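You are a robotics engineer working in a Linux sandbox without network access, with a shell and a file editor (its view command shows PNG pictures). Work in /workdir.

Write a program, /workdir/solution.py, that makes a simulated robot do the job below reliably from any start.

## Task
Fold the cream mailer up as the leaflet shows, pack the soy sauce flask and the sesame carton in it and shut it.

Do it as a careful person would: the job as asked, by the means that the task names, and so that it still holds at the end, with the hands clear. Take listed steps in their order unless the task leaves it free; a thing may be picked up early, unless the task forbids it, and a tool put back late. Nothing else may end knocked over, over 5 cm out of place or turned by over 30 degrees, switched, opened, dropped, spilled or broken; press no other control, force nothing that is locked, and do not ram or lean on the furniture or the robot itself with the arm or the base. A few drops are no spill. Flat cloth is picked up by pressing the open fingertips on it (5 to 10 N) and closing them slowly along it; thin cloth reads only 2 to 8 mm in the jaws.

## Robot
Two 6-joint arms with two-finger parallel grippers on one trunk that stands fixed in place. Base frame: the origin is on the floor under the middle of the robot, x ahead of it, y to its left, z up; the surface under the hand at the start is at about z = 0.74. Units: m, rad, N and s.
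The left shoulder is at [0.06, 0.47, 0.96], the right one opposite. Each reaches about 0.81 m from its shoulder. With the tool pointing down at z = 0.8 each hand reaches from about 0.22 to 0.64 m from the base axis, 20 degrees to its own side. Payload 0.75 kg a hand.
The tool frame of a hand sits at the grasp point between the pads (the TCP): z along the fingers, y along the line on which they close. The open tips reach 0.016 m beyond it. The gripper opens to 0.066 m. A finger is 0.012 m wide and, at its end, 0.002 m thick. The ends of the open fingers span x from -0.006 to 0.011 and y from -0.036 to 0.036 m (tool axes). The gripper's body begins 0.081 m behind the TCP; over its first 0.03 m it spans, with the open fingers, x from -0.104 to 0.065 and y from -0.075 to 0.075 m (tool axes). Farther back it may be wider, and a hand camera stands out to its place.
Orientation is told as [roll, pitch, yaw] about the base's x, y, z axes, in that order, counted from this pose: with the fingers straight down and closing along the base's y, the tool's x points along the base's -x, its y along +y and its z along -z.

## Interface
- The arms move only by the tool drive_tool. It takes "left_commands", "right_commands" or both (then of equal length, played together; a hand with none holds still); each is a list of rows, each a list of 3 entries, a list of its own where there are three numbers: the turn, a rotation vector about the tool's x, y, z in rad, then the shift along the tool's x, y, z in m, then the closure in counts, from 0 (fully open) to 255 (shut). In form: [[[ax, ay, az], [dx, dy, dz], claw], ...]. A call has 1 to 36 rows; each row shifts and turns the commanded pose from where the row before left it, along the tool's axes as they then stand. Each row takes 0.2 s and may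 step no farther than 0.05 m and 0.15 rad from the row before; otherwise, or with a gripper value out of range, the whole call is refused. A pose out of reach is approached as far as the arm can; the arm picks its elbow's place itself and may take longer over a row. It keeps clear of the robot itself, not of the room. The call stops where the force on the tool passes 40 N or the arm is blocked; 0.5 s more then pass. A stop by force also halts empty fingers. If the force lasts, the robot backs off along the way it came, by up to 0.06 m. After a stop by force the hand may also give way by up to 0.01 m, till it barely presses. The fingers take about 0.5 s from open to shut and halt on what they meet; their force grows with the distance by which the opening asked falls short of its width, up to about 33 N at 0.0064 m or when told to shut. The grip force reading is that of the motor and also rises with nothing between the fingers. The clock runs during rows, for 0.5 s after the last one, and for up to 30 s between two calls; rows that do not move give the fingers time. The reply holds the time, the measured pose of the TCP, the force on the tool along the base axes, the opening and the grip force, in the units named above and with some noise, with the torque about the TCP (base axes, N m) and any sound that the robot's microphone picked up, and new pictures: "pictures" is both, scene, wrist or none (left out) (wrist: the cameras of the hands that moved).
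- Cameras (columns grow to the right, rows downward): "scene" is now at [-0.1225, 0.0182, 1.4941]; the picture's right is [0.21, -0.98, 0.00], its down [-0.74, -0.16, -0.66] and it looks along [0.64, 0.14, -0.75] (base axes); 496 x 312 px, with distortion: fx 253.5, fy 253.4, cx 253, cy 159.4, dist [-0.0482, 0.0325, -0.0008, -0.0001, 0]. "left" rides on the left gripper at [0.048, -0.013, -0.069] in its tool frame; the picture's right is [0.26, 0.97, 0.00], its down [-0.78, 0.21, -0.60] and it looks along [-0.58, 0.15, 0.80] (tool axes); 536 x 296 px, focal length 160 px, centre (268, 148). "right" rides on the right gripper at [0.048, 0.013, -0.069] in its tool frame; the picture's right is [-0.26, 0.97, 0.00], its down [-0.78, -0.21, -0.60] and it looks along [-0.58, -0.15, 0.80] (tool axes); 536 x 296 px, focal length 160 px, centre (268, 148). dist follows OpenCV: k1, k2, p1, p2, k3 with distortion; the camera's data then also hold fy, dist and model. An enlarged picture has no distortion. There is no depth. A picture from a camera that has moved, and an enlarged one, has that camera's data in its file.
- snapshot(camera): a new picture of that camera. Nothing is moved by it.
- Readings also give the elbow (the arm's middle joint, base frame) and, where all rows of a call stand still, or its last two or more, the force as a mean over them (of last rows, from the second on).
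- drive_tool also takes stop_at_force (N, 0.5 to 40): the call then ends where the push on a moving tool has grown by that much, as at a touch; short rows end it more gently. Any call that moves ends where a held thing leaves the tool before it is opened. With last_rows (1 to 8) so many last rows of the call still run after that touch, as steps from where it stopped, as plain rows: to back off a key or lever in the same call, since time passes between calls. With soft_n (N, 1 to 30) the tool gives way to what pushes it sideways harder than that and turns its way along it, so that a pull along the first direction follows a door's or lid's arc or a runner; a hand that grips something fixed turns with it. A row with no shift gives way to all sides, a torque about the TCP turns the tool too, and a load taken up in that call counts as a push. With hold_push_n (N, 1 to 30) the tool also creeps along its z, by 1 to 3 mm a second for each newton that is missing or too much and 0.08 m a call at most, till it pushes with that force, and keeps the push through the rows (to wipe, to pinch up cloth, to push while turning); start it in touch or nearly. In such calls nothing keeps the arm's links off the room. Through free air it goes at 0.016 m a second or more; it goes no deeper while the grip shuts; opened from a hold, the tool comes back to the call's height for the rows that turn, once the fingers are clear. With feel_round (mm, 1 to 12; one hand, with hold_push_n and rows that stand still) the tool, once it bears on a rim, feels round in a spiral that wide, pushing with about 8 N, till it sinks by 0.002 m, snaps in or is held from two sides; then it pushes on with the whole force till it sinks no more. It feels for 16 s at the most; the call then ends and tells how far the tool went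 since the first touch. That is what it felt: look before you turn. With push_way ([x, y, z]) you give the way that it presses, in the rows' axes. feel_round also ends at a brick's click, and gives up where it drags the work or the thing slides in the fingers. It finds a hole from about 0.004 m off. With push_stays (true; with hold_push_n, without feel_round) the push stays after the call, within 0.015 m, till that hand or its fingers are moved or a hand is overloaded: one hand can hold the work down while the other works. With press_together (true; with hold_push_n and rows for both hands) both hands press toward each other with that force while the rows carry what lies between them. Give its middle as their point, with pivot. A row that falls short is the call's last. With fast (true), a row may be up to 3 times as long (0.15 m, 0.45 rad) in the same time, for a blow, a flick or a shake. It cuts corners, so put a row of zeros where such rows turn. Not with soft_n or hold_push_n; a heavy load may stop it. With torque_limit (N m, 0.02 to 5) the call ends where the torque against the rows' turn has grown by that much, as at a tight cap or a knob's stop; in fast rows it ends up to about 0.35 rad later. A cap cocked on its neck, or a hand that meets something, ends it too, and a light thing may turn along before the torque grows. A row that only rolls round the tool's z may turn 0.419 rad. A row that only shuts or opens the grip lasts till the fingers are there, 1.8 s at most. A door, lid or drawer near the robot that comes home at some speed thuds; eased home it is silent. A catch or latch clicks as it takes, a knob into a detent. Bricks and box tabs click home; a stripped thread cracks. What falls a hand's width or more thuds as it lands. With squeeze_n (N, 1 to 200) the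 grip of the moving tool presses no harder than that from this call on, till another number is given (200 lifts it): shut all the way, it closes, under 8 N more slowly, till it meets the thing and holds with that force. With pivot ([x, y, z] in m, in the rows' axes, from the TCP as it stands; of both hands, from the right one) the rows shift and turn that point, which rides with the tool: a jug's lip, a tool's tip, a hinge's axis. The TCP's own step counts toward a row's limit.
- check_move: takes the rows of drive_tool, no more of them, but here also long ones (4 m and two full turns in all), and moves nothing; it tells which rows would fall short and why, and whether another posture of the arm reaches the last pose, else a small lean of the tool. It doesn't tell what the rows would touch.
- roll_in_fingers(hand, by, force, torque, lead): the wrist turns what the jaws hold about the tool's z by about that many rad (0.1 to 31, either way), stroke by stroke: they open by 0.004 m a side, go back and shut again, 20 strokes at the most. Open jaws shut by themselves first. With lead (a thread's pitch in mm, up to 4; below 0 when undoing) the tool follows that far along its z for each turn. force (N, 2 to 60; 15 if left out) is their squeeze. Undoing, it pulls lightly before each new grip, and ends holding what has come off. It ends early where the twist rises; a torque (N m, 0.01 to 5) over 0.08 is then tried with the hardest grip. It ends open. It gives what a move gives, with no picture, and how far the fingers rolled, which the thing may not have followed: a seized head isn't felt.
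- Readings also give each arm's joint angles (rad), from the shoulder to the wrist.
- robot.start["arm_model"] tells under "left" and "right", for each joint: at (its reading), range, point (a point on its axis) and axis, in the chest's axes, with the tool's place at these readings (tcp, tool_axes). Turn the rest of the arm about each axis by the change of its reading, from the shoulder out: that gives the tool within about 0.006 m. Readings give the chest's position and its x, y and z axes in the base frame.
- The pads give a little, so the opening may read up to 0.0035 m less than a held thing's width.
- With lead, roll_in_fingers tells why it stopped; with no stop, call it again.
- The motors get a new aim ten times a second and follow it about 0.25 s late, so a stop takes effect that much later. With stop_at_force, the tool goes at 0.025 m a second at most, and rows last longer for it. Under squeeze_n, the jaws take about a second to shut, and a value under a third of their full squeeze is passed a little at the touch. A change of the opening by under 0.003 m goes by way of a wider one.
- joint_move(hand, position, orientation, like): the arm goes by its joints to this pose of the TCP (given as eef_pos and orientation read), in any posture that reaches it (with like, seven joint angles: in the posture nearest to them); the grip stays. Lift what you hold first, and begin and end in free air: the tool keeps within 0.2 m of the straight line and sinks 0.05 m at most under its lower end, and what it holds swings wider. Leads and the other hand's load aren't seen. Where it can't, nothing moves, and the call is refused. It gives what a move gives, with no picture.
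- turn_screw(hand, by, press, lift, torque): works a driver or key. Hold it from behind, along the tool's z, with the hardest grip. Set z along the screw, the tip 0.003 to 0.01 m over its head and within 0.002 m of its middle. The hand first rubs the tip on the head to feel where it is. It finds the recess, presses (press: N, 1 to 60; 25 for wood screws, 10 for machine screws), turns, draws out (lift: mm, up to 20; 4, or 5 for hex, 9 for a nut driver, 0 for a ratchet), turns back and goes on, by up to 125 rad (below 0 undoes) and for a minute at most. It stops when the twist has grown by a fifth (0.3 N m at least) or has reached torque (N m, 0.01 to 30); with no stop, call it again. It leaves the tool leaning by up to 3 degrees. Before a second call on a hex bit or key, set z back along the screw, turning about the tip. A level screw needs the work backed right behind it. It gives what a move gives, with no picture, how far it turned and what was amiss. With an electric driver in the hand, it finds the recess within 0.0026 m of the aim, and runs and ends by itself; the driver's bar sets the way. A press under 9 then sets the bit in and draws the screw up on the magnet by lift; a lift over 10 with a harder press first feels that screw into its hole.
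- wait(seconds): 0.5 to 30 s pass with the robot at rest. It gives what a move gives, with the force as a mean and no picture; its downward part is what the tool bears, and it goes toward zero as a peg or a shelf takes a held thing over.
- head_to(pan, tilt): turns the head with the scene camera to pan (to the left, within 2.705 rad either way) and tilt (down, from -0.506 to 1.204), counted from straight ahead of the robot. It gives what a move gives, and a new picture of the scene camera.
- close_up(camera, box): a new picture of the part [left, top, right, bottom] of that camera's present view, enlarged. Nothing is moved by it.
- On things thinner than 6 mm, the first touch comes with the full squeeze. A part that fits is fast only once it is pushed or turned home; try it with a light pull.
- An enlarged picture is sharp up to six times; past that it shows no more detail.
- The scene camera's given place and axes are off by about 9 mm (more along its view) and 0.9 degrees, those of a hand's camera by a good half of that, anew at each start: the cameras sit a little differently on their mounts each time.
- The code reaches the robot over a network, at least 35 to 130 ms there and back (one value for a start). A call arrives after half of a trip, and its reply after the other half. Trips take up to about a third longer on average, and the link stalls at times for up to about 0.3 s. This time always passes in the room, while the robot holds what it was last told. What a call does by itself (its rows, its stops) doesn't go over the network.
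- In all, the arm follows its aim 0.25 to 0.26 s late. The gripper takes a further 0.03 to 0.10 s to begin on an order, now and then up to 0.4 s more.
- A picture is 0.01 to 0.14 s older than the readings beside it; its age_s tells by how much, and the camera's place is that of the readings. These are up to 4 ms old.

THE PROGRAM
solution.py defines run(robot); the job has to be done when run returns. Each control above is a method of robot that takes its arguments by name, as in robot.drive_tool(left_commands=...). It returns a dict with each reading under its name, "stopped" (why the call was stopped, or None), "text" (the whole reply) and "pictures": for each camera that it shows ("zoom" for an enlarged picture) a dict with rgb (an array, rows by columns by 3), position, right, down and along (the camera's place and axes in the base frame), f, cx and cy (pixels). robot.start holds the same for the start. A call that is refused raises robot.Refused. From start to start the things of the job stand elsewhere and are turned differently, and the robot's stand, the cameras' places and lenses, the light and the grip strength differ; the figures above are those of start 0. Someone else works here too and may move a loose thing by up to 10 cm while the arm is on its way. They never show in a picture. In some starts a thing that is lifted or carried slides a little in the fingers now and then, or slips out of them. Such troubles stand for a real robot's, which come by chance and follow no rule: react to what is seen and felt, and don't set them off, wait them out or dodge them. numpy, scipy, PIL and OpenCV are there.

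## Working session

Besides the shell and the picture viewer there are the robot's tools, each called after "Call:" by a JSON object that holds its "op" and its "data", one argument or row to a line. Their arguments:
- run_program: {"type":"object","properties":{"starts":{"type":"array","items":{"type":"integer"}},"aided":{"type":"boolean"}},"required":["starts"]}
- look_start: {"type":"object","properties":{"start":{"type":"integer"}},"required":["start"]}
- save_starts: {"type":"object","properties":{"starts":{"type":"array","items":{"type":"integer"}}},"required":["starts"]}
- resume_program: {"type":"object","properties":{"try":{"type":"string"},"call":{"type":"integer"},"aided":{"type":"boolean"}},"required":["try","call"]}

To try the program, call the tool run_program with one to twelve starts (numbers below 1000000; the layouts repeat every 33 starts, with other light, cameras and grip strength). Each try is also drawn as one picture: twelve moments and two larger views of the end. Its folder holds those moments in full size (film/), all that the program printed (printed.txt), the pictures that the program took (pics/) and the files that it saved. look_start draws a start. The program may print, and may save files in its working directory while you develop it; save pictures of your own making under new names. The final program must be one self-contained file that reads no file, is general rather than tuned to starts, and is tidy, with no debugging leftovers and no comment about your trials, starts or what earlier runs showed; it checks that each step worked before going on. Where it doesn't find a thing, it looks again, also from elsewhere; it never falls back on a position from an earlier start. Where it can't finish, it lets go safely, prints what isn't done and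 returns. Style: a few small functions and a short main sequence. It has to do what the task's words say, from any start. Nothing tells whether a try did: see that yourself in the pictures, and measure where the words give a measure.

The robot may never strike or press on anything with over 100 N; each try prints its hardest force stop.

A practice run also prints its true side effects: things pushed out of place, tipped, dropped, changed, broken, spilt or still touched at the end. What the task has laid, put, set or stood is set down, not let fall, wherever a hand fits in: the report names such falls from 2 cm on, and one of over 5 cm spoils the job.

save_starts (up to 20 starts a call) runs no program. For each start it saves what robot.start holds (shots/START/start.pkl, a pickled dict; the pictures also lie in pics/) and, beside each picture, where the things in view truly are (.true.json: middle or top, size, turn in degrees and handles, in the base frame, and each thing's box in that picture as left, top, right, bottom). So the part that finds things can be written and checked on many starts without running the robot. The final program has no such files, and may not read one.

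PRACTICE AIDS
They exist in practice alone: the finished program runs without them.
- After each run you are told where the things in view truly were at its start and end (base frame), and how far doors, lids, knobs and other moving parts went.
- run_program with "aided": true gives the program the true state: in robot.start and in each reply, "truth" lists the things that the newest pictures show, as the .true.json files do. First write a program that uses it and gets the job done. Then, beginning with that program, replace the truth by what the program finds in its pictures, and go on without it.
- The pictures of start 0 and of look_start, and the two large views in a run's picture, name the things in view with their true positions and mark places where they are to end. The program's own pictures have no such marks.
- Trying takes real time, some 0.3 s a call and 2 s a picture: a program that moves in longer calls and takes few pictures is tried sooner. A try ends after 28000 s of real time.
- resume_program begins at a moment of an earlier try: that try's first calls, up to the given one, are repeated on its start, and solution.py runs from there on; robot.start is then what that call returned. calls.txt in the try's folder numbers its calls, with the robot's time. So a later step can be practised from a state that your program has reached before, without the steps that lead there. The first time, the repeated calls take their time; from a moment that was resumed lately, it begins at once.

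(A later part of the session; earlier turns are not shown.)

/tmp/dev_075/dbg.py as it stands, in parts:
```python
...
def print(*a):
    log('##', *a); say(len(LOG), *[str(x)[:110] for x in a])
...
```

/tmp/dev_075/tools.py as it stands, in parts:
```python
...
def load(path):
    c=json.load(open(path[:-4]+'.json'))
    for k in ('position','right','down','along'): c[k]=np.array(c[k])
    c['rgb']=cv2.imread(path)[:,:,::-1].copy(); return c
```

```bash
cd /workdir && for r in 504 330 435; do echo == $r; grep "  P " runs/077_start$r/log.txt | grep -v " \(110\|125\|140\|155\|120\|135\|150\) crease" | cut -c5-110 | awk -v r=$r '(r==504) || (r==330 && /front|wing/) || (r==435 && /front/) || (r==435 && /wing/ && n++>=8)'; done
```

```text
== 504
back -28 crease -5 box -1,-2,-0.1 byhand 1,-1,0.1 tip 89,-129,25 short -1,-2 w 0.0 8.5 f85 b-1 l-1
back -10 crease 0 box -2,-2,-0.1 byhand 0,-1,0.0 tip 78,-137,23 short -2,2 w 0.0 8.5 f85 b-1 l-1
back 5 crease 7 box -3,-3,-1.0 byhand -1,-2,-0.4 tip 70,-138,23 short -2,3 w 0.0 8.5 f85 b-1 l-1
back 20 crease 16 box -5,-3,-1.8 byhand -2,-2,-0.7 tip 64,-137,24 short -3,5 w 0.0 8.5 f85 b-1 l-1
back 35 crease 21 box -8,-4,-2.8 byhand -3,-3,-1.2 tip 60,-131,25 short -4,6 w 0.0 8.6 f85 b-1 l-1
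back 50 crease 35 box -8,-4,-3.1 byhand -4,-3,-1.3 tip 53,-126,25 short -4,7 w 0.0 8.6 f85 b-1 l-1
back 65 crease 54 box -8,-4,-2.8 byhand -3,-3,-1.0 tip 45,-117,27 short -4,6 w 0.0 9.0 f85 b-1 l-1
back 80 crease 71 box -6,-4,-2.4 byhand -2,-2,-0.8 tip 39,-108,27 short -4,6 w 0.0 8.9 f85 b-1 l-1
back 95 crease 86 box -5,-3,-2.1 byhand -1,-2,-0.4 tip 36,-100,27 short -4,7 w 0.0 8.9 f85 b-1 l-1
front -28 crease -1 box -1,-0,0.3 byhand -0,-0,-0.1 tip -87,-133,23 short -0,1 w 0.0 8.7 f85 b84 l-1
front -10 crease -1 box -1,-0,0.3 byhand -0,-0,-0.1 tip -74,-138,24 short 0,1 w 0.0 8.7 f85 b-1 l-1
front 5 crease 4 box -1,-1,0.6 byhand 0,-0,0.2 tip -65,-137,25 short 2,-1 w 0.0 8.7 f85 b-1 l-1
front 20 crease 12 box 2,1,1.6 byhand 3,1,0.8 tip -58,-136,26 short 1,0 w 0.0 8.8 f85 b-1 l-1
front 35 crease 21 box 3,2,1.9 byhand 4,2,0.9 tip -50,-134,26 short 0,2 w 0.0 8.8 f85 b-1 l-1
front 50 crease 26 box 6,2,3.1 byhand 5,2,1.4 tip -48,-129,26 short 1,3 w 0.0 8.8 f85 b-1 l-1
front 65 crease 31 box 10,4,4.4 byhand 7,3,2.1 tip -49,-119,27 short 2,1 w 0.0 8.9 f85 b-1 l-1
front 80 crease 42 box 13,5,5.7 byhand 9,4,2.3 tip -50,-111,28 short 1,4 w 0.0 9.0 f85 b-1 l-1
front 95 crease 69 box 12,5,5.0 byhand 9,4,2.0 tip -43,-104,28 short -1,5 w 0.0 9.0 f85 b-1 l-1
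wing -10 crease 9 box -3,-0,-0.1 byhand 0,0,0.0 tip 78,-128,135 short 0,2 w 0.0 2.3 f-1 b85 l2
wing 15 crease 22 box -3,-0,-0.6 byhand -0,0,-0.1 tip 68,-131,136 short -0,4 w 10.6 2.3 f-1 b85 l2
wing 30 crease 25 box -5,0,-1.3 byhand -1,0,-0.2 tip 71,-130,136 short -4,7 w 24.1 2.3 f-1 b85 l2
wing 45 crease 51 box -5,1,-1.8 byhand -1,0,-0.2 tip 64,-115,136 short 1,-3 w 36.1 2.4 f-1 b85 l2
wing 60 crease 62 box -6,1,-2.4 byhand -1,0,-0.4 tip 64,-110,136 short 1,1 w 47.1 2.4 f-1 b85 l2
wing 75 crease 78 box -6,1,-2.4 byhand -1,0,-0.4 tip 59,-98,136 short 1,-1 w 50.9 2.4 f-1 b85 l2
wing 90 crease 92 box -6,1,-2.4 byhand -1,0,-0.4 tip 58,-88,139 short 1,-0 w 51.6 2.4 f-1 b85 l2
wing 105 crease 106 box -5,1,-2.2 byhand -1,0,-0.4 tip 56,-77,139 short 1,0 w 49.2 2.4 f-1 b85 l2
wing -10 crease -1 box -3,-1,-0.4 byhand 0,-0,-0.0 tip 77,128,133 short 0,0 w 0.0 7.8 f-1 b85 l6
wing 15 crease 11 box -4,-1,0.2 byhand -0,0,-0.0 tip 69,130,134 short -2,-2 w 10.4 7.8 f-1 b85 l6
wing 30 crease 14 box -8,-3,2.6 byhand -1,0,0.1 tip 74,129,135 short -2,-4 w 23.2 8.2 f-1 b85 l5
wing 45 crease 19 box -12,-8,6.3 byhand -1,0,0.2 tip 79,118,136 short 3,1 w 36.1 8.7 f-1 b85 l3
wing 60 crease 18 box -15,-10,8.3 byhand -2,1,0.3 tip 87,111,137 short -1,-2 w 46.9 8.8 f-1 b85 l3
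wing 75 crease 18 box -16,-11,9.0 byhand -4,-1,0.9 tip 91,102,140 short -7,-4 w 50.2 8.3 f-1 b85 l4
wing 90 crease 18 box -17,-12,9.8 byhand -4,-1,1.3 tip 95,94,138 short -11,-8 w 53.9 8.7 f-1 b85 l4
wing 105 crease 17 box -17,-17,11.8 byhand -2,-4,1.4 tip 93,85,137 short -7,-8 w 48.6 9.7 f-1 b85 l5
== 330
front -28 crease -4 box 1,1,0.3 byhand -0,-0,-0.1 tip -89,-133,18 short 0,-1 w 0.0 8.3 f84 b84 l-1
front -10 crease -4 box 1,1,0.3 byhand -0,-0,-0.1 tip -76,-139,19 short 0,-0 w 0.0 8.3 f84 b84 l-1
front 5 crease 4 box 1,1,0.5 byhand 0,-0,0.3 tip -68,-139,20 short 3,-1 w 0.0 8.3 f84 b84 l-1
front 20 crease 14 box 3,2,1.0 byhand 2,0,0.5 tip -59,-138,21 short 2,-0 w 0.0 8.3 f84 b84 l-1
front 35 crease 27 box 4,2,1.2 byhand 2,1,0.7 tip -48,-133,22 short -1,-0 w 0.0 8.4 f84 b84 l-1
front 50 crease 29 box 8,3,3.4 byhand 5,1,1.5 tip -50,-126,21 short 1,-0 w 0.0 8.4 f84 b84 l-1
front 65 crease 46 box 9,3,3.6 byhand 5,1,1.5 tip -45,-117,22 short 1,-1 w 0.0 8.4 f84 b84 l-1
front 80 crease 65 box 8,3,3.4 byhand 5,1,1.3 tip -38,-110,23 short -0,1 w 0.0 8.4 f84 b84 l-1
front 95 crease 83 box 8,3,3.0 byhand 4,1,1.1 tip -36,-101,23 short -0,2 w 0.0 8.4 f84 b84 l-1
wing -10 crease 6 box -3,-0,-0.0 byhand 0,0,0.0 tip 81,-128,133 short -3,1 w 0.0 2.4 f-1 b84 l4
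wing 15 crease 20 box -3,-0,-0.1 byhand -0,0,-0.1 tip 71,-132,134 short -4,5 w 10.3 2.4 f-1 b84 l4
wing 30 crease 28 box -3,-0,-0.2 byhand -0,-0,-0.1 tip 69,-131,135 short -7,6 w 23.9 2.4 f-1 b84 l4
wing 45 crease 61 box -4,1,-1.0 byhand -1,-0,-0.2 tip 57,-114,136 short 6,-5 w 35.8 2.4 f-1 b84 l4
wing 60 crease 66 box -4,1,-1.0 byhand -1,-0,-0.3 tip 60,-111,141 short 0,0 w 46.8 2.4 f-1 b84 l4
wing 75 crease 79 box -4,1,-1.0 byhand -0,-0,-0.2 tip 58,-100,141 short -1,0 w 50.6 2.4 f-1 b84 l4
wing 90 crease 96 box -4,1,-1.0 byhand -0,-0,-0.2 tip 53,-86,139 short 1,-3 w 52.2 2.4 f-1 b84 l4
wing 105 crease 106 box -4,1,-1.0 byhand 0,-0,-0.1 tip 54,-78,139 short 1,0 w 49.3 2.4 f-1 b84 l4
wing -10 crease 8 box 1,0,0.0 byhand 0,0,-0.0 tip 77,128,137 short -2,-2 w 0.0 7.1 f-1 b84 l6
wing 15 crease 22 box 1,0,0.0 byhand -0,-0,0.1 tip 66,130,138 short -4,-3 w 10.6 7.1 f-1 b84 l6
wing 30 crease 40 box 1,0,0.0 byhand -0,-0,0.1 tip 59,126,138 short -0,-1 w 24.0 7.1 f-1 b84 l6
wing 45 crease 56 box 1,0,0.0 byhand -0,-0,0.1 tip 53,118,138 short 2,0 w 35.5 7.1 f-1 b84 l6
wing 60 crease 69 box 1,0,0.3 byhand -0,-0,0.1 tip 50,110,138 short 3,-0 w 46.8 7.1 f-1 b84 l6
wing 75 crease 81 box 1,0,0.3 byhand -0,0,0.1 tip 48,100,139 short 2,-0 w 51.5 7.1 f-1 b84 l5
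wing 90 crease 94 box 1,0,0.3 byhand -0,-0,0.0 tip 47,89,137 short 1,-1 w 51.6 7.7 f-1 b84 l5
wing 105 crease 107 box 1,0,0.3 byhand -0,0,-0.1 tip 48,78,135 short 0,-0 w 49.7 7.7 f-1 b84 l5
== 435
front -28 crease -8 box -2,-2,0.6 byhand -0,-0,0.0 tip -87,-132,20 short 1,2 w 0.0 8.1 f87 b85 l-1
front -10 crease -5 box -2,-2,0.8 byhand 0,-0,0.2 tip -75,-136,20 short 1,0 w 0.0 8.1 f87 b-1 l-1
front 5 crease 5 box -1,-2,1.0 byhand 1,-0,0.5 tip -66,-136,21 short 2,-0 w 0.0 8.1 f87 b-1 l-1
front 20 crease 15 box -0,-2,1.1 byhand 2,0,0.8 tip -56,-135,22 short 2,0 w 0.0 8.1 f87 b-1 l-1
front 35 crease 23 box 3,-1,2.4 byhand 4,1,1.6 tip -51,-130,23 short 2,0 w 0.0 8.1 f87 b-1 l-1
front 50 crease 38 box 3,-0,2.7 byhand 4,1,1.6 tip -44,-123,24 short 2,0 w 0.0 8.1 f87 b-1 l-1
front 65 crease 54 box 3,-0,2.5 byhand 4,1,1.6 tip -36,-117,23 short 1,2 w 0.0 8.1 f87 b-1 l-1
front 80 crease 71 box 2,-0,2.0 byhand 4,1,1.3 tip -30,-109,24 short 0,3 w 0.0 8.1 f87 b-1 l-1
front 95 crease 87 box 2,-0,2.0 byhand 4,1,1.1 tip -29,-99,24 short 0,3 w 0.0 8.1 f87 b-1 l-1
wing -10 crease -1 box -4,-1,0.4 byhand 0,-0,0.0 tip 80,127,139 short 0,0 w 0.0 7.9 f-1 b85 l3
wing 15 crease 12 box -4,-1,0.5 byhand -0,0,-0.0 tip 70,130,139 short -3,-2 w 10.6 7.9 f-1 b85 l4
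wing 30 crease 25 box -4,-1,0.5 byhand -0,-0,0.0 tip 65,126,139 short -1,-1 w 23.6 7.9 f-1 b85 l4
wing 45 crease 40 box -5,-2,1.9 byhand -1,0,0.1 tip 64,118,139 short 2,0 w 36.5 7.9 f-1 b85 l4
wing 60 crease 58 box -7,-3,2.8 byhand -2,0,0.2 tip 63,108,141 short 3,2 w 47.5 8.0 f-1 b85 l3
wing 75 crease 74 box -7,-3,2.9 byhand -2,0,0.3 tip 61,100,141 short 1,1 w 51.5 7.9 f-1 b85 l3
wing 90 crease 93 box -7,-3,2.9 byhand -2,0,0.3 tip 60,89,138 short 0,0 w 51.6 8.4 f-1 b85 l3
wing 105 crease 112 box -7,-3,2.9 byhand -2,0,0.2 tip 61,78,138 short -1,0 w 50.4 8.4 f-1 b85 l3
```

```bash
cd /workdir && for r in runs/076_start{430,499,435,470,504,439,475,509,445,479,514} runs/077*; do echo $r $(grep -h "LOOK fold_wings_and_flap:14\(29\|32\|3[0-9]\)\|LOOK crease_flap" $r/log.txt | head -3 | sed -E 's/.*d=([^ ]*) t([0-9]*).*\| (.*) fit.*/[\1 t\2 \3]/' | sed -E 's/L[-0-9]*,1[5-9][0-9],[0-9]* w[0-9.]* //; s/ R-[0-9,-]* w6[0-9.]*//'); done; python3 - <<'E'
import pickle,numpy as np
np.set_printoptions(precision=1,suppress=True,linewidth=200)
import re
for r in ('076_start504','077_start504','077_start330','077_start435','076_start430'):
    D=pickle.load(open('/workdir/runs/%s/data.pkl'%r,'rb'))
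    d=[x for x in D if x[0]=='right' and x[5]==20 and 0.006<x[7]<0.0105]
    print(r,[ (int(x[8]),x[3].round().astype(int).tolist()) for x in d[:14:3]], np.degrees(d[0][1]-d[0][2]))
    d=[x for x in D if x[0]=='left' and x[5]==20 and 0.0015<x[7]<0.004]
    print('   left',[ (int(x[8]),x[3].round().astype(int).tolist()) for x in d[:12:3]], np.degrees(d[0][1]-d[0][2]))
E
```

```text
runs/076_start430 [-1,-0,-0.1 t2 L67,63,130 w1.9] [-1,0,0.4 t1 R66,-52,133 w8.0] [-0,-0,0.1 t0 R61,-52,128 w8.0]
runs/076_start499 [-3,-0,-0.2 t2 L68,63,130 w1.8] [-3,-0,0.1 t5 R70,-51,137 w7.4] [-5,-0,0.4 t8 R68,-51,135 w7.2]
runs/076_start435 [-2,-1,-0.1 t3 L69,64,129 w2.0] [-2,-1,0.3 t2 R67,-49,138 w8.3] [-2,-1,0.4 t0 R61,-50,132 w7.8]
runs/076_start470 [-1,-0,-0.2 t2 L70,63,130 w2.0] [-1,-0,0.1 t1 R67,-49,132 w8.2] [0,-0,-0.2 t0 R59,-49,127 w7.8]
runs/076_start504 [-4,-1,-0.3 t3 L70,64,129 w2.3] [-3,-0,-0.2 t0 R66,-51,120 w7.9] [-0,-1,-0.1 t0 R63,-51,116 w7.8]
runs/076_start439 [-2,-1,0.0 t1 L67,63,129 w1.9] [-1,-0,0.3 t0 R64,-51,126 w7.9] [-0,-0,0.3 t0 R62,-51,123 w7.7]
runs/076_start475 [0,-1,0.3 t2 L68,66,131 w1.9] [1,-0,0.2 t1 R68,-52,131 w7.3] [2,-0,0.3 t0 R64,-52,128 w7.2]
runs/076_start509 [-1,0,-0.2 t2 L71,66,129 w2.1] [-1,-0,0.1 t4 R70,-51,138 w7.1] [-3,0,0.4 t4 R66,-51,138 w6.8]
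runs/076_start445 [-2,0,-0.3 t1 L69,62,129 w2.0] [-1,0,0.1 t0 R65,-51,125 w7.1] [-1,-0,0.2 t0 R63,-52,124 w7.6]
runs/076_start479 [-1,-0,-0.1 t2 L73,63,130 w2.2] [1,0,0.2 t0 R67,-50,126 w8.2] [2,-0,0.2 t0 R60,-50,121 w8.5]
runs/076_start514 [-2,-0,-0.2 t1 L69,64,129 w1.8] [-2,-0,0.2 t0 R66,-51,127 w8.2] [1,-1,-0.2 t0 R64,-51,122 w8.2]
runs/077_start330 [-3,0,0.0 t4 R70,-50,137 w7.7] [1,0,0.0 t2 R69,-50,135 w7.1]
runs/077_start435 [-3,-1,0.1 t2 R67,-51,135 w8.3] [-4,-1,0.3 t0 R61,-51,130 w7.9]
runs/077_start504 [-3,-1,0.0 t0 R65,-51,124 w8.1] [-3,-1,-0.4 t0 R61,-52,120 w7.8]
076_start504 [(613, [3, 0, 6]), (628, [3, 2, 5]), (636, [2, 0, 7]), (639, [-6, -6, 6]), (644, [-6, -12, 8])] [ 0.5  0.3 -0.3 -0.8  0.   0.1]
   left [(589, [-4, 3, 18]), (596, [-3, 2, 20]), (598, [-1, 2, 20]), (602, [-1, 2, 19])] [-0.4  0.9  0.5  0.8 -1.4  1.1]
077_start504 [(562, [3, 1, 9]), (577, [1, 0, 8]), (585, [0, -1, 8]), (590, [-5, -5, 8]), (598, [2, -2, 8])] [ 0.5  0.2  0.5 -0.9 -0.4 -0.3]
   left [(537, [-3, 2, 18]), (543, [-2, 1, 17]), (546, [-2, 1, 19]), (550, [-1, 2, 18])] [-0.1  0.6  0.4  0.9 -1.7  0.7]
077_start330 [(525, [-4, -5, 17]), (540, [-1, -3, 16]), (548, [-2, -4, 17]), (552, [0, -1, 17]), (555, [-2, -2, 16])] [ 0.5  1.2  0.3 -2.  -0.6 -0.4]
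   left [(503, [-1, 3, 22]), (510, [-3, 3, 20]), (514, [-1, 2, 20]), (517, [-1, 2, 20])] [-0.5  1.   0.2  1.  -1.9  0.8]
077_start435 [(498, [1, -3, 15]), (512, [0, -1, 13]), (520, [0, -1, 13]), (524, [-1, -1, 12]), (528, [0, -1, 11])] [ 0.7  1.   0.2 -1.8 -0.5 -0.2]
   left [(471, [-2, 2, 21]), (477, [-4, 2, 22]), (481, [-3, 2, 22]), (485, [-3, 2, 21])] [-0.2  1.2  0.2  0.6 -1.9  1. ]
076_start430 [(472, [0, -2, 14]), (486, [0, -2, 11]), (495, [0, -3, 12]), (499, [-1, -1, 11]), (502, [0, -1, 12])] [ 0.6  0.9  0.4 -1.5 -0.7 -0.2]
   left [(447, [-2, 1, 21]), (454, [-2, 2, 20]), (457, [-2, 0, 22]), (461, [-1, 2, 21])] [-0.1  0.7  0.3  1.2 -2.1  0.3]
```

```bash
cd /workdir && ls dev && wc -l dev/*.py && cat build.sh
```

```text
aided_056.py
an2.py
arm.py
base.py
blob.py
calib.py
dbg.py
dry.py
e1.py
e2.py
e3.py
e4.py
e5.py
e6.py
e7.py
fit0.py
fold.py
geo.py
goods.py
head.py
layouts.pkl
lib.py
main.py
maps.py
model.py
old
pack.py
plan.py
sol_062_dbg.py
tools.py
track.py
tv.py
vision.py
w1.py
  1205 dev/aided_056.py
    48 dev/an2.py
   290 dev/arm.py
    37 dev/base.py
     3 dev/blob.py
    80 dev/calib.py
   108 dev/dbg.py
    66 dev/dry.py
     8 dev/e1.py
    30 dev/e2.py
    30 dev/e3.py
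    25 dev/e4.py
    28 dev/e5.py
    19 dev/e6.py
    36 dev/e7.py
    41 dev/fit0.py
   400 dev/fold.py
    62 dev/geo.py
    94 dev/goods.py
   110 dev/head.py
     3 dev/lib.py
    43 dev/main.py
    25 dev/maps.py
    76 dev/model.py
   184 dev/pack.py
    85 dev/plan.py
  1617 dev/sol_062_dbg.py
     5 dev/tools.py
   155 dev/track.py
    59 dev/tv.py
    95 dev/vision.py
    23 dev/w1.py
  5090 total
#!/bin/bash
# ./build.sh [dbg.py]
cd /workdir/dev; cat head.py model.py vision.py track.py goods.py arm.py calib.py fold.py pack.py plan.py main.py "$@" > ../solution.py
```

```bash
cd /workdir && cat dev/head.py dev/model.py dev/arm.py
```

```text
"""Folds the cream mailer, packs the soy sauce flask and the sesame carton in it and shuts it.

A model of the blank, with an angle for each crease, is fitted to the pictures before and after each step.
All moves of the hands are given in that model's frame."""
import itertools
import re

import cv2
import numpy as np
from scipy.optimize import least_squares
from scipy.spatial.transform import Rotation

TABLE = 0.74
AHEAD, LEFT, UP = np.eye(3)
DOWN = np.diag([-1.0, 1.0, -1.0])
SIDES = {'left': 1, 'right': -1}
ENDS = {'back': 1, 'front': -1}


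class Failed(Exception):
    """A step did not work."""


def require(condition, trouble):
    if not condition:
        raise Failed(trouble)


# ---------------------------------------------------------------- geometry

def unit(v):
    v = np.asarray(v, float)
    return v / np.linalg.norm(v)


def turn(rotvec):
    return cv2.Rodrigues(np.asarray(rotvec, float))[0]


def rotvec(R):
    return Rotation.from_matrix(R).as_rotvec()


def rx(a):
    c, s = np.cos(a), np.sin(a)
    return np.array([[1, 0, 0], [0, c, -s], [0, s, c]])


def ry(a):
    c, s = np.cos(a), np.sin(a)
    return np.array([[c, 0, s], [0, 1, 0], [-s, 0, c]])


def rz(a):
    c, s = np.cos(a), np.sin(a)
    return np.array([[c, -s, 0], [s, c, 0], [0, 0, 1]])


def frame(R=np.eye(3), p=(0, 0, 0)):
    T = np.eye(4)
    T[:3, :3], T[:3, 3] = R, p
    return T


def apply(T, points):
    return np.asarray(points, float) @ T[:3, :3].T + T[:3, 3]


def planar(x, y, heading):
    return frame(rz(heading), (x, y, TABLE))


def heading_of(T):
    return np.arctan2(T[1, 0], T[0, 0])


def levelled(T):
    """The pose set down on the table."""
    return planar(*T[:2, 3], heading_of(T))


def tool(p, along, camera_side):
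    """Fingertip pose at p: the fingers point `along`, the hand's camera lies toward `camera_side`."""
    z = unit(along)
    x = unit(camera_side - z * np.dot(camera_side, z))
    return frame(np.column_stack([x, np.cross(z, x), z]), p)


def shifted(T, by):
    return frame(T[:3, :3], T[:3, 3] + by)


def backed(T, distance):
    return shifted(T, -distance * T[:3, 2])


def between(A, B, t):
    R = A[:3, :3] @ turn(t * rotvec(A[:3, :3].T @ B[:3, :3]))
    return frame(R, A[:3, 3] + t * (B[:3, 3] - A[:3, 3]))


def gap(A, B):
    return np.linalg.norm(A[:3, 3] - B[:3, 3]), np.linalg.norm(rotvec(A[:3, :3].T @ B[:3, :3]))


def lean(degrees, toward):
    """A direction that leans this far from straight down, toward the given bearing (degrees)."""
    a, b = np.radians(degrees), np.radians(toward)
    return np.array([np.sin(a) * np.cos(b), np.sin(a) * np.sin(b), -np.cos(a)])


# ---------------------------------------------------------------- the mailer
# Its frame: origin on the table under the floor's middle, x toward the lid, y to the left, z up.

def mirrored(outline):
    return [(x, -y) for x, y in reversed(outline)]


def whole(half):
    return half + mirrored(half)


def make_panels():
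    """name: (parent, a point on the crease, the crease's axis, outline in the flat blank)"""
    ear = [(0.0622, 0.095), (0.0622, 0.145), (0.0664, 0.1494), (0.1074, 0.1494), (0.1216, 0.1246), (0.1234, 0.095)]
    panels = {
        'floor': (None, (0, 0), (1, 0), whole([(-0.059, 0.0982), (0.059, 0.0982)])),
        'front': ('floor', (-0.059, 0), (0, 1),
                  whole([(-0.1146, 0.002), (-0.118, 0.008), (-0.1254, 0.011), (-0.1254, 0.095), (-0.059, 0.095)])),
        'back': ('floor', (0.059, 0), (0, -1), whole([(0.059, 0.095), (0.1259, 0.095)])),
        'lid': ('back', (0.1259, 0), (0, -1), whole([(0.1259, 0.087), (0.2406, 0.087)])),
        'flap': ('lid', (0.2406, 0), (0, -1), whole([(0.2406, 0.0822), (0.2806, 0.0822), (0.2886, 0.0802), (0.295, 0.076),
                                                     (0.2994, 0.0698), (0.3016, 0.0602)])),
    }
    for side, s in SIDES.items():
        for name, parent, y, outline in (
            ('front ear', 'front', 0.095, [(-x, y) for x, y in reversed(ear)]),
            ('back ear', 'back', 0.095, ear),
            ('outer', 'floor', 0.0982, [(-0.0595, 0.0982), (-0.0603, 0.1653), (0.0603, 0.1653), (0.0595, 0.0982)]),
            ('top', side + ' outer', 0.1653, [(-0.0559, 0.1653), (-0.0558, 0.1722), (0.0558, 0.1722), (0.0559, 0.1653)]),
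            ('inner', side + ' top', 0.1722, [(-0.0558, 0.1722), (-0.0532, 0.2362), (0.0532, 0.2362), (0.0558, 0.1722)]),
            ('wing', 'lid', 0.087, [(0.1292, 0.087), (0.1306, 0.0966), (0.134, 0.105), (0.141, 0.1154), (0.151, 0.1256),
                                    (0.1674, 0.138), (0.1776, 0.1446), (0.214, 0.1446), (0.2346, 0.087)]),
        ):
            panels[f'{side} {name}'] = parent, (0, s * y), (s, 0), outline if s > 0 else mirrored(outline)
    return panels


def within(outline, point):
    return cv2.pointPolygonTest(np.float32(outline) * 1000, tuple(1000.0 * np.asarray(point)), False) >= 0


def rectangle(x0, y0, x1, y1):
    return [(x0, y1), (x1, y1), (x1, y0), (x0, y0)]


def around(loop, step=0.006):
    """Points along a clockwise outline, each with its outward normal."""
    loop = np.array(loop)
    for a, b in zip(loop, np.roll(loop, -1, 0)):
        length = np.linalg.norm(b - a)
        count = int(length / step + 0.3)
        for t in (np.arange(count) + 0.5) / max(count, 1):
            yield a + t * (b - a), np.array([a[1] - b[1], b[0] - a[0]]) / length


def is_card(point):
    return any(within(panel[3], point) for panel in PANELS.values()) and not any(within(slot, point) for slot in SLOTS)


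CARD, EAR_ROOT, EAR_TIP = 0.003, 0.095, 0.1494
PANELS = make_panels()
SLOTS = [rectangle(x - 0.0125, y - 0.0026, x + 0.0125, y + 0.0026) for x in (-0.031, 0.031) for y in (-0.0916, 0.0916)]
EDGES = ([(name, *edge) for name, panel in PANELS.items() for edge in around(panel[3])] +
         [('floor', point, -normal) for slot in SLOTS for point, normal in around(slot)])
RIM = [(name, point, normal) for name, point, normal in EDGES if not is_card(point + 0.004 * normal)]


def folded(angles):
    """For each panel, the transform from the flat blank to where it is with the creases at these angles (degrees)."""
    frames = {None: np.eye(4)}
    for name, (parent, point, axis, _) in PANELS.items():
        R, p = turn(np.radians(angles.get(name, 0)) * np.array([*axis, 0])), np.array([*point, CARD / 2])
        frames[name] = frames[parent] @ frame(R, p - R @ p)
    return frames


# ---------------------------------------------------------------- arms

TIP = 0.016
WRIST_TO_TIP = 0.1997 + TIP
UPPER, UPPER_BEND, FOREARM = np.hypot(0.3, 0.05955), np.arctan2(0.05955, 0.3), 0.3
FLANGE = np.array([[0, 0, 1], [0, 1, 0], [-1, 0, 0.0]])
LOW = np.array([-3.0, -1.78, 0.06, -3.0, -1.80, -3.0])
HIGH = np.array([3.0, 1.19, 3.07, 3.0, 2.16, 3.0])
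FRICTION = np.radians([0.1, 0.8, 0.5, 0.25, 0.2, 0.3])
SAG = np.radians([0.0, 0.15, 0.11, 0.7, 0.7, 0.0])
OPEN, SHUT = 0.066, 0.0
HAND = np.array([*itertools.product((-0.028, 0.028), (-0.075, 0.075), (-0.097, -0.125)),
                 *itertools.product((-0.104,), (-0.024, 0.024), (-0.1, -0.15)),
                 *itertools.product((0.065,), (-0.03, 0.03), (-0.083, -0.115))])
PLATFORM = np.array([0.19, 0.84])       # the robot's body reaches this far ahead and this high


def forward(shoulder, q):
    """Fingertip pose, elbow and wrist for the joint angles q."""
    R1 = rz(q[0]) @ ry(q[1])
    R2 = R1 @ ry(q[2] - np.pi / 2)
    elbow = shoulder + R1 @ (0.05955, 0, 0.3)
    wrist = elbow + R2[:, 0] * FOREARM
    R = R2 @ rx(q[3]) @ ry(q[4]) @ rx(q[5]) @ FLANGE
    return frame(R, wrist + R[:, 2] * WRIST_TO_TIP), elbow, wrist


def inverse(shoulder, T):
    """The postures that give the fingertip pose T, joint limits aside."""
    d = T[:3, 3] - T[:3, 2] * WRIST_TO_TIP - shoulder
    span = np.linalg.norm(d)
    if span > UPPER + FOREARM - 0.004:
        return []
    q0 = np.arctan2(d[1], d[0])
    lift = np.arctan2(d[2], np.hypot(d[0], d[1])) + np.arccos((UPPER ** 2 + span ** 2 - FOREARM ** 2) / (2 * UPPER * span))
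    bend = np.pi - np.arccos((UPPER ** 2 + FOREARM ** 2 - span ** 2) / (2 * UPPER * FOREARM))
    q1 = np.pi / 2 - lift - UPPER_BEND
    q2 = bend - lift + np.pi / 2 - q1
    M = (rz(q0) @ ry(q1 + q2 - np.pi / 2)).T @ T[:3, :3] @ FLANGE.T
    pitch = np.arccos(np.clip(M[0, 0], -1, 1))
    return [np.array([q0, q1, q2, np.arctan2(s * M[1, 0], -s * M[2, 0]), s * pitch, np.arctan2(s * M[0, 1], s * M[0, 2])])
            for s in (1, -1)]


def gravity(q, press=0.0):
    """The torque on each joint from the arm's weight, and from pressing down with the fingertips."""
    T, elbow, wrist = forward(np.zeros(3), q)
    across, along = rz(q[0])[:, 1], unit(wrist - elbow)
    load = -press / 9.81
    hand = 0.81 * (T[:3, :3] @ (-0.018, 0, 0.095)) + load * (T[:3, 3] - wrist)
    fore = 0.73 * 0.185 * along + (0.81 + load) * (wrist - elbow) + hand
    upper = (0.79 * 0.65 + 1.54 + load) * elbow + fore
    pitch_axis = turn(along * q[3]) @ across
    return -9.81 * np.array([0] + [axis @ np.cross(m, UP) for axis, m in
                                   ((across, upper), (across, fore), (along, hand), (pitch_axis, hand))] + [0])


class Arm:
    """One arm with its calibration, its last readings and its standing command."""

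    def __init__(self, name, reading):
        self.name, self.side = name, SIDES[name]
        self.shoulder = np.array([0.06, 0.47 * self.side, 0.96])
        self.signs = np.array([-self.side, 1, 1, -self.side, 1, -self.side])
        self.errors = np.zeros(15)      # joint zeros, shoulder shift, camera shift, camera turn
        self.opening, self.press, self.bias = OPEN, 0.0, 0.0
        self.rest = None                # while it bears something: the pose in which that is set down
        self.read(reading)
        T = forward(self.shoulder, self.q)[0]
        self.mount = np.linalg.inv(T) @ Camera(reading['pictures'][name]).pose
        self.command = self.q.copy()
        self.lead = np.zeros(6)
        self.aim = self.pose

    def read(self, reading):
        self.q = np.delete(reading[self.name + '_joint angles'], 2) * self.signs
        tcp = frame(Rotation.from_euler('xyz', reading[self.name + '_orientation']).as_matrix() @ DOWN, reading[self.name + '_eef_pos'])
        exact = inverse(self.shoulder, shifted(tcp, tcp[:3, 2] * TIP))
        if exact and abs(self.q[4]) > 0.15:
            self.q = min(exact, key=lambda q: np.abs(q - self.q).max())
        self.width = reading[self.name + '_grip_width']

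    def pose_at(self, q, errors=None):
        errors = self.errors if errors is None else errors
        return forward(self.shoulder + errors[6:9], q + errors[:6])[0]

    def camera_at(self, q, errors=None):
        errors = self.errors if errors is None else errors
        return self.pose_at(q, errors) @ self.mount @ frame(turn(errors[12:]), errors[9:12])

    @property
    def pose(self):
        return self.pose_at(self.q)

    def postures(self, T):
        """The readings, within the joints' limits, at which the fingertips are truly at T."""
        found = [q - self.errors[:6] for q in inverse(self.shoulder + self.errors[6:9], T)]
        return [q for q in found if np.all(q > LOW) and np.all(q < HIGH)]

    def posture(self, T):
        found = [q for q in self.postures(T) if q[4] > 0]
        require(found, f'the {self.name} arm cannot reach {T[:3, 3].round(3)}')
        return found[0]

    def ease(self, T):
        """The least margin of T: to full stretch and the robot's body (in dm), to the joints' limits and a straight wrist (in rad)."""
        room = 10 * (apply(T, HAND)[:, ::2] - PLATFORM).max(1).min()
        reach = 10 * (UPPER + FOREARM - 0.005 - np.linalg.norm(T[:3, 3] - T[:3, 2] * WRIST_TO_TIP - self.shoulder - self.errors[6:9]))
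        postures = [q - self.errors[:6] for q in inverse(self.shoulder + self.errors[6:9], T)[:1]]
        return min([room, reach] + [min(*(q - LOW), *(HIGH - q), q[4] - 0.15) for q in postures])

    def tcp(self, q):
        T = forward(self.shoulder, q)[0]
        return shifted(T, -TIP * T[:3, 2])

    def line(self, pose=None, opening=None, press=None):
        """The way from the present aim to a new one, as a function of 0..1. Wide turns follow the joints."""
        A, v, a = self.aim, self.opening, self.press
        B, w, b = (old if new is None else new for old, new in zip((A, v, a), (pose, opening, press)))
        first = self.posture(A)
        last = self.posture(B)

        def point(t):
            T = between(A, B, t)
            if gap(A, B)[1] > 0.6:
                T[:3, :3] = self.pose_at(first + t * (last - first))[:3, :3]
            return T, v + t * (w - v), a + t * (b - a)
        return point

    def target(self, T, opening, press):
        """The command that takes the fingertips on to T, leading each joint by its friction and its load."""
        last, q = self.posture(self.aim), self.posture(T)
        require(np.abs(q - last).max() < 1.5, f'the {self.name} wrist would have to flip')
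        free = np.array([1, not press, not press, 1, 1, 1])
        self.lead = np.clip(self.lead + 4 * free * (q - last), -FRICTION, FRICTION)
        self.aim, self.opening, self.press = T, opening, press
        return q + self.lead - SAG * gravity(q, press) + (self.bias, 0, 0, 0, 0, 0), opening

    def row(self, command, opening):
        step = np.linalg.inv(self.tcp(self.command)) @ self.tcp(command)
        self.command = command
        return [rotvec(step[:3, :3]).tolist(), step[:3, 3].tolist(), round(255 * (1 - opening / OPEN))]


def at(pose=None, opening=None, press=None):
    """A way point; what is left out stays as it is."""
    return pose, opening, press


PINCH, PINCHED = [at(opening=SHUT), at(), at()], 0.0012


class Rig:
    """Both arms and the cameras."""

    def __init__(self, robot):
        self.robot = robot
        self.left, self.right = Arm('left', robot.start), Arm('right', robot.start)
        self.arms = (self.left, self.right)
        self.scene = Camera(robot.start['pictures']['scene'])
        self.clicks = 0

    def note(self, reply):
        self.clicks += ' '.join(re.findall('heard:.*', reply['text'])).count('click')
        for arm in self.arms:
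            arm.read(reply)
        return reply

    def wait(self, seconds):
        self.note(self.robot.wait(seconds=seconds))

    def view(self):
        """A new picture of the scene camera."""
        return Camera(self.robot.snapshot(camera='scene')['pictures']['scene'], self.scene.pose)

    def hand_view(self, arm):
        return Camera(self.robot.snapshot(camera=arm.name)['pictures'][arm.name], arm.camera_at(arm.q))

    def zoom(self, points, margin=4):
        """An enlarged picture of the points, by the scene camera."""
        wide, pixels = self.scene, self.scene.project(points)
        low, high = pixels.min(0) - margin, pixels.max(0) + margin
        size = np.minimum(wide.size * max(((high - low) / wide.size).max(), 1 / 6), wide.size)
        low = np.clip((low + high - size) / 2, 0, wide.size - size)
        return Camera(self.robot.close_up(camera='scene', box=np.r_[low, low + size].astype(int).tolist())['pictures']['zoom'], wide.pose)

    def turn_head(self, point):
        d = point - self.scene.pose[:3, 3]
        reply = self.robot.head_to(pan=float(np.arctan2(d[1], d[0])), tilt=float(min(np.arctan2(-d[2], np.hypot(d[0], d[1])), 1.2)))
        self.scene = Camera(reply['pictures']['scene'])

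    def jump(self, arm, T):
        """Go by the joints, through free air."""
        require(arm.postures(T), f'the {arm.name} arm cannot reach {T[:3, 3].round(3)}')
        q = max(arm.postures(T), key=lambda q: q[4])
        arm.lead = FRICTION * np.sign(q - arm.q)
        command = q + arm.lead - SAG * gravity(q)
        tcp = arm.tcp(command)
        reply = self.note(self.robot.joint_move(hand=arm.name, position=tcp[:3, 3].tolist(),
                                                orientation=Rotation.from_matrix(tcp[:3, :3] @ DOWN).as_euler('xyz').tolist(),
                                                like=np.insert(command * arm.signs, 2, 0).tolist()))
        arm.command, arm.aim = command, T
        if reply['stopped']:
            self.slacken()
            raise Failed('a move was stopped: ' + reply['stopped'])

    def slacken(self):
        """Any stop leaves both arms commanded to where they are."""
        for arm in self.arms:
            arm.command = arm.q - SAG * gravity(arm.q)

    def play(self, targets):
        """Send the arms' commands. Where it stops merely because a grip has run empty, the move is taken up again."""
        while any(targets.values()):
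            rows = {arm.name + '_commands': [arm.row(*t) for t in some[:36]] for arm, some in targets.items()}
            reply = self.note(self.robot.drive_tool(**rows))
            stopped = ' '.join(re.findall('.*out of reach.*', reply['text'])) or reply['stopped']
            if not stopped:
                targets = {arm: some[36:] for arm, some in targets.items()}
                continue
            count, row = max(map(len, targets.values())), re.search(r'row (\d+)', stopped)
            targets = {arm: targets.get(arm, [(arm.command, arm.opening)] * count)[int(row[1]) - 1 if row else 0:] for arm in self.arms}
            self.slacken()
            for arm, some in targets.items():
                command, opening = some[0]
                some[:0] = [(arm.command + t * (command - arm.command), opening) for t in (1 / 3, 2 / 3)]
            if 'left the tool' not in stopped:
                for arm, some in targets.items():
                    arm.opening, arm.press = some[0][1], 0.0
                raise Failed('a move was stopped: ' + stopped)

    def move(self, paths, step=0.025):
        """Take each arm through its way points, in step with the other."""
        rows = {arm: [] for arm in paths}
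        for leg in range(max(len(path) for path in paths.values())):
            lines, count = {}, 1
            for arm, path in paths.items():
                point = path[leg] if leg < len(path) else at()
                lines[arm] = arm.line(*point) if isinstance(point, tuple) else arm.line(point)
                samples = [lines[arm](t) for t in np.linspace(0, 1, 7)]
                for (A, _, a), (B, _, b) in zip(samples, samples[1:]):
                    count = max(count, int(np.ceil(6 * np.max(np.r_[gap(A, B), abs(b - a)] / (step, 0.125, 8.1)))))
            for arm, line in lines.items():
                rows[arm] += [arm.target(*line(t)) for t in np.arange(1, count + 1) / count]
        self.play(rows)

    def insist(self, arm, path):
        """Push through the way points one by one, making up for the soft waist joint's give."""
        for point in path:
            self.move({arm: [point]})
            arm.bias += np.clip(1.2 * (arm.posture(arm.aim)[0] - arm.q[0]), -0.03, 0.03)
            arm.bias = np.clip(arm.bias, -0.075, 0.075)

    def touch(self, arm, T, way=()):
        """Set the fingertips down gently at T. Returns how far from T they came to rest."""
        self.move({arm: [*way] + [shifted(T, height * UP) for height in (0.016, 0.007, 0.003, 0.001)] + [at(T, press=2)]})
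        offset = arm.pose[:3, 3] - T[:3, 3]
        arm.aim = shifted(T, offset)
        return offset


def park(rig, arm):
    rig.jump(arm, tool((0.30, 0.45 * arm.side, 1.0), -UP, -AHEAD))


def withdraw(arm, opening):
    """The way points on which a hand lets go and leaves the work."""
    return [at(opening=opening, press=0), at(), backed(arm.aim, 0.075), shifted(arm.aim, (-0.02, 0.2 * arm.side, 0.13))]


def let_go(rig):
    """From any state: set down what is borne, open the hands and take them away."""
    for arm in rig.arms:
        arm.aim, arm.bias = arm.pose, 0.0
    for arm in sorted(rig.arms, key=lambda arm: arm.rest is not None):
        if arm.rest is not None and arm.width > PINCHED:
            high = max(arm.aim[2, 3], arm.rest[2, 3] + 0.09)
            try_move(rig, arm, [shifted(T, (high - T[2, 3]) * UP) for T in (arm.aim, arm.rest)] + [arm.rest])
        arm.rest = None
        for point in withdraw(arm, min(arm.width + 0.025, OPEN)):
            try_move(rig, arm, [point])
        park(rig, arm)


def try_move(rig, arm, path):
    try:
        rig.move({arm: path})
    except (Failed, rig.robot.Refused):
        arm.aim = arm.pose
```

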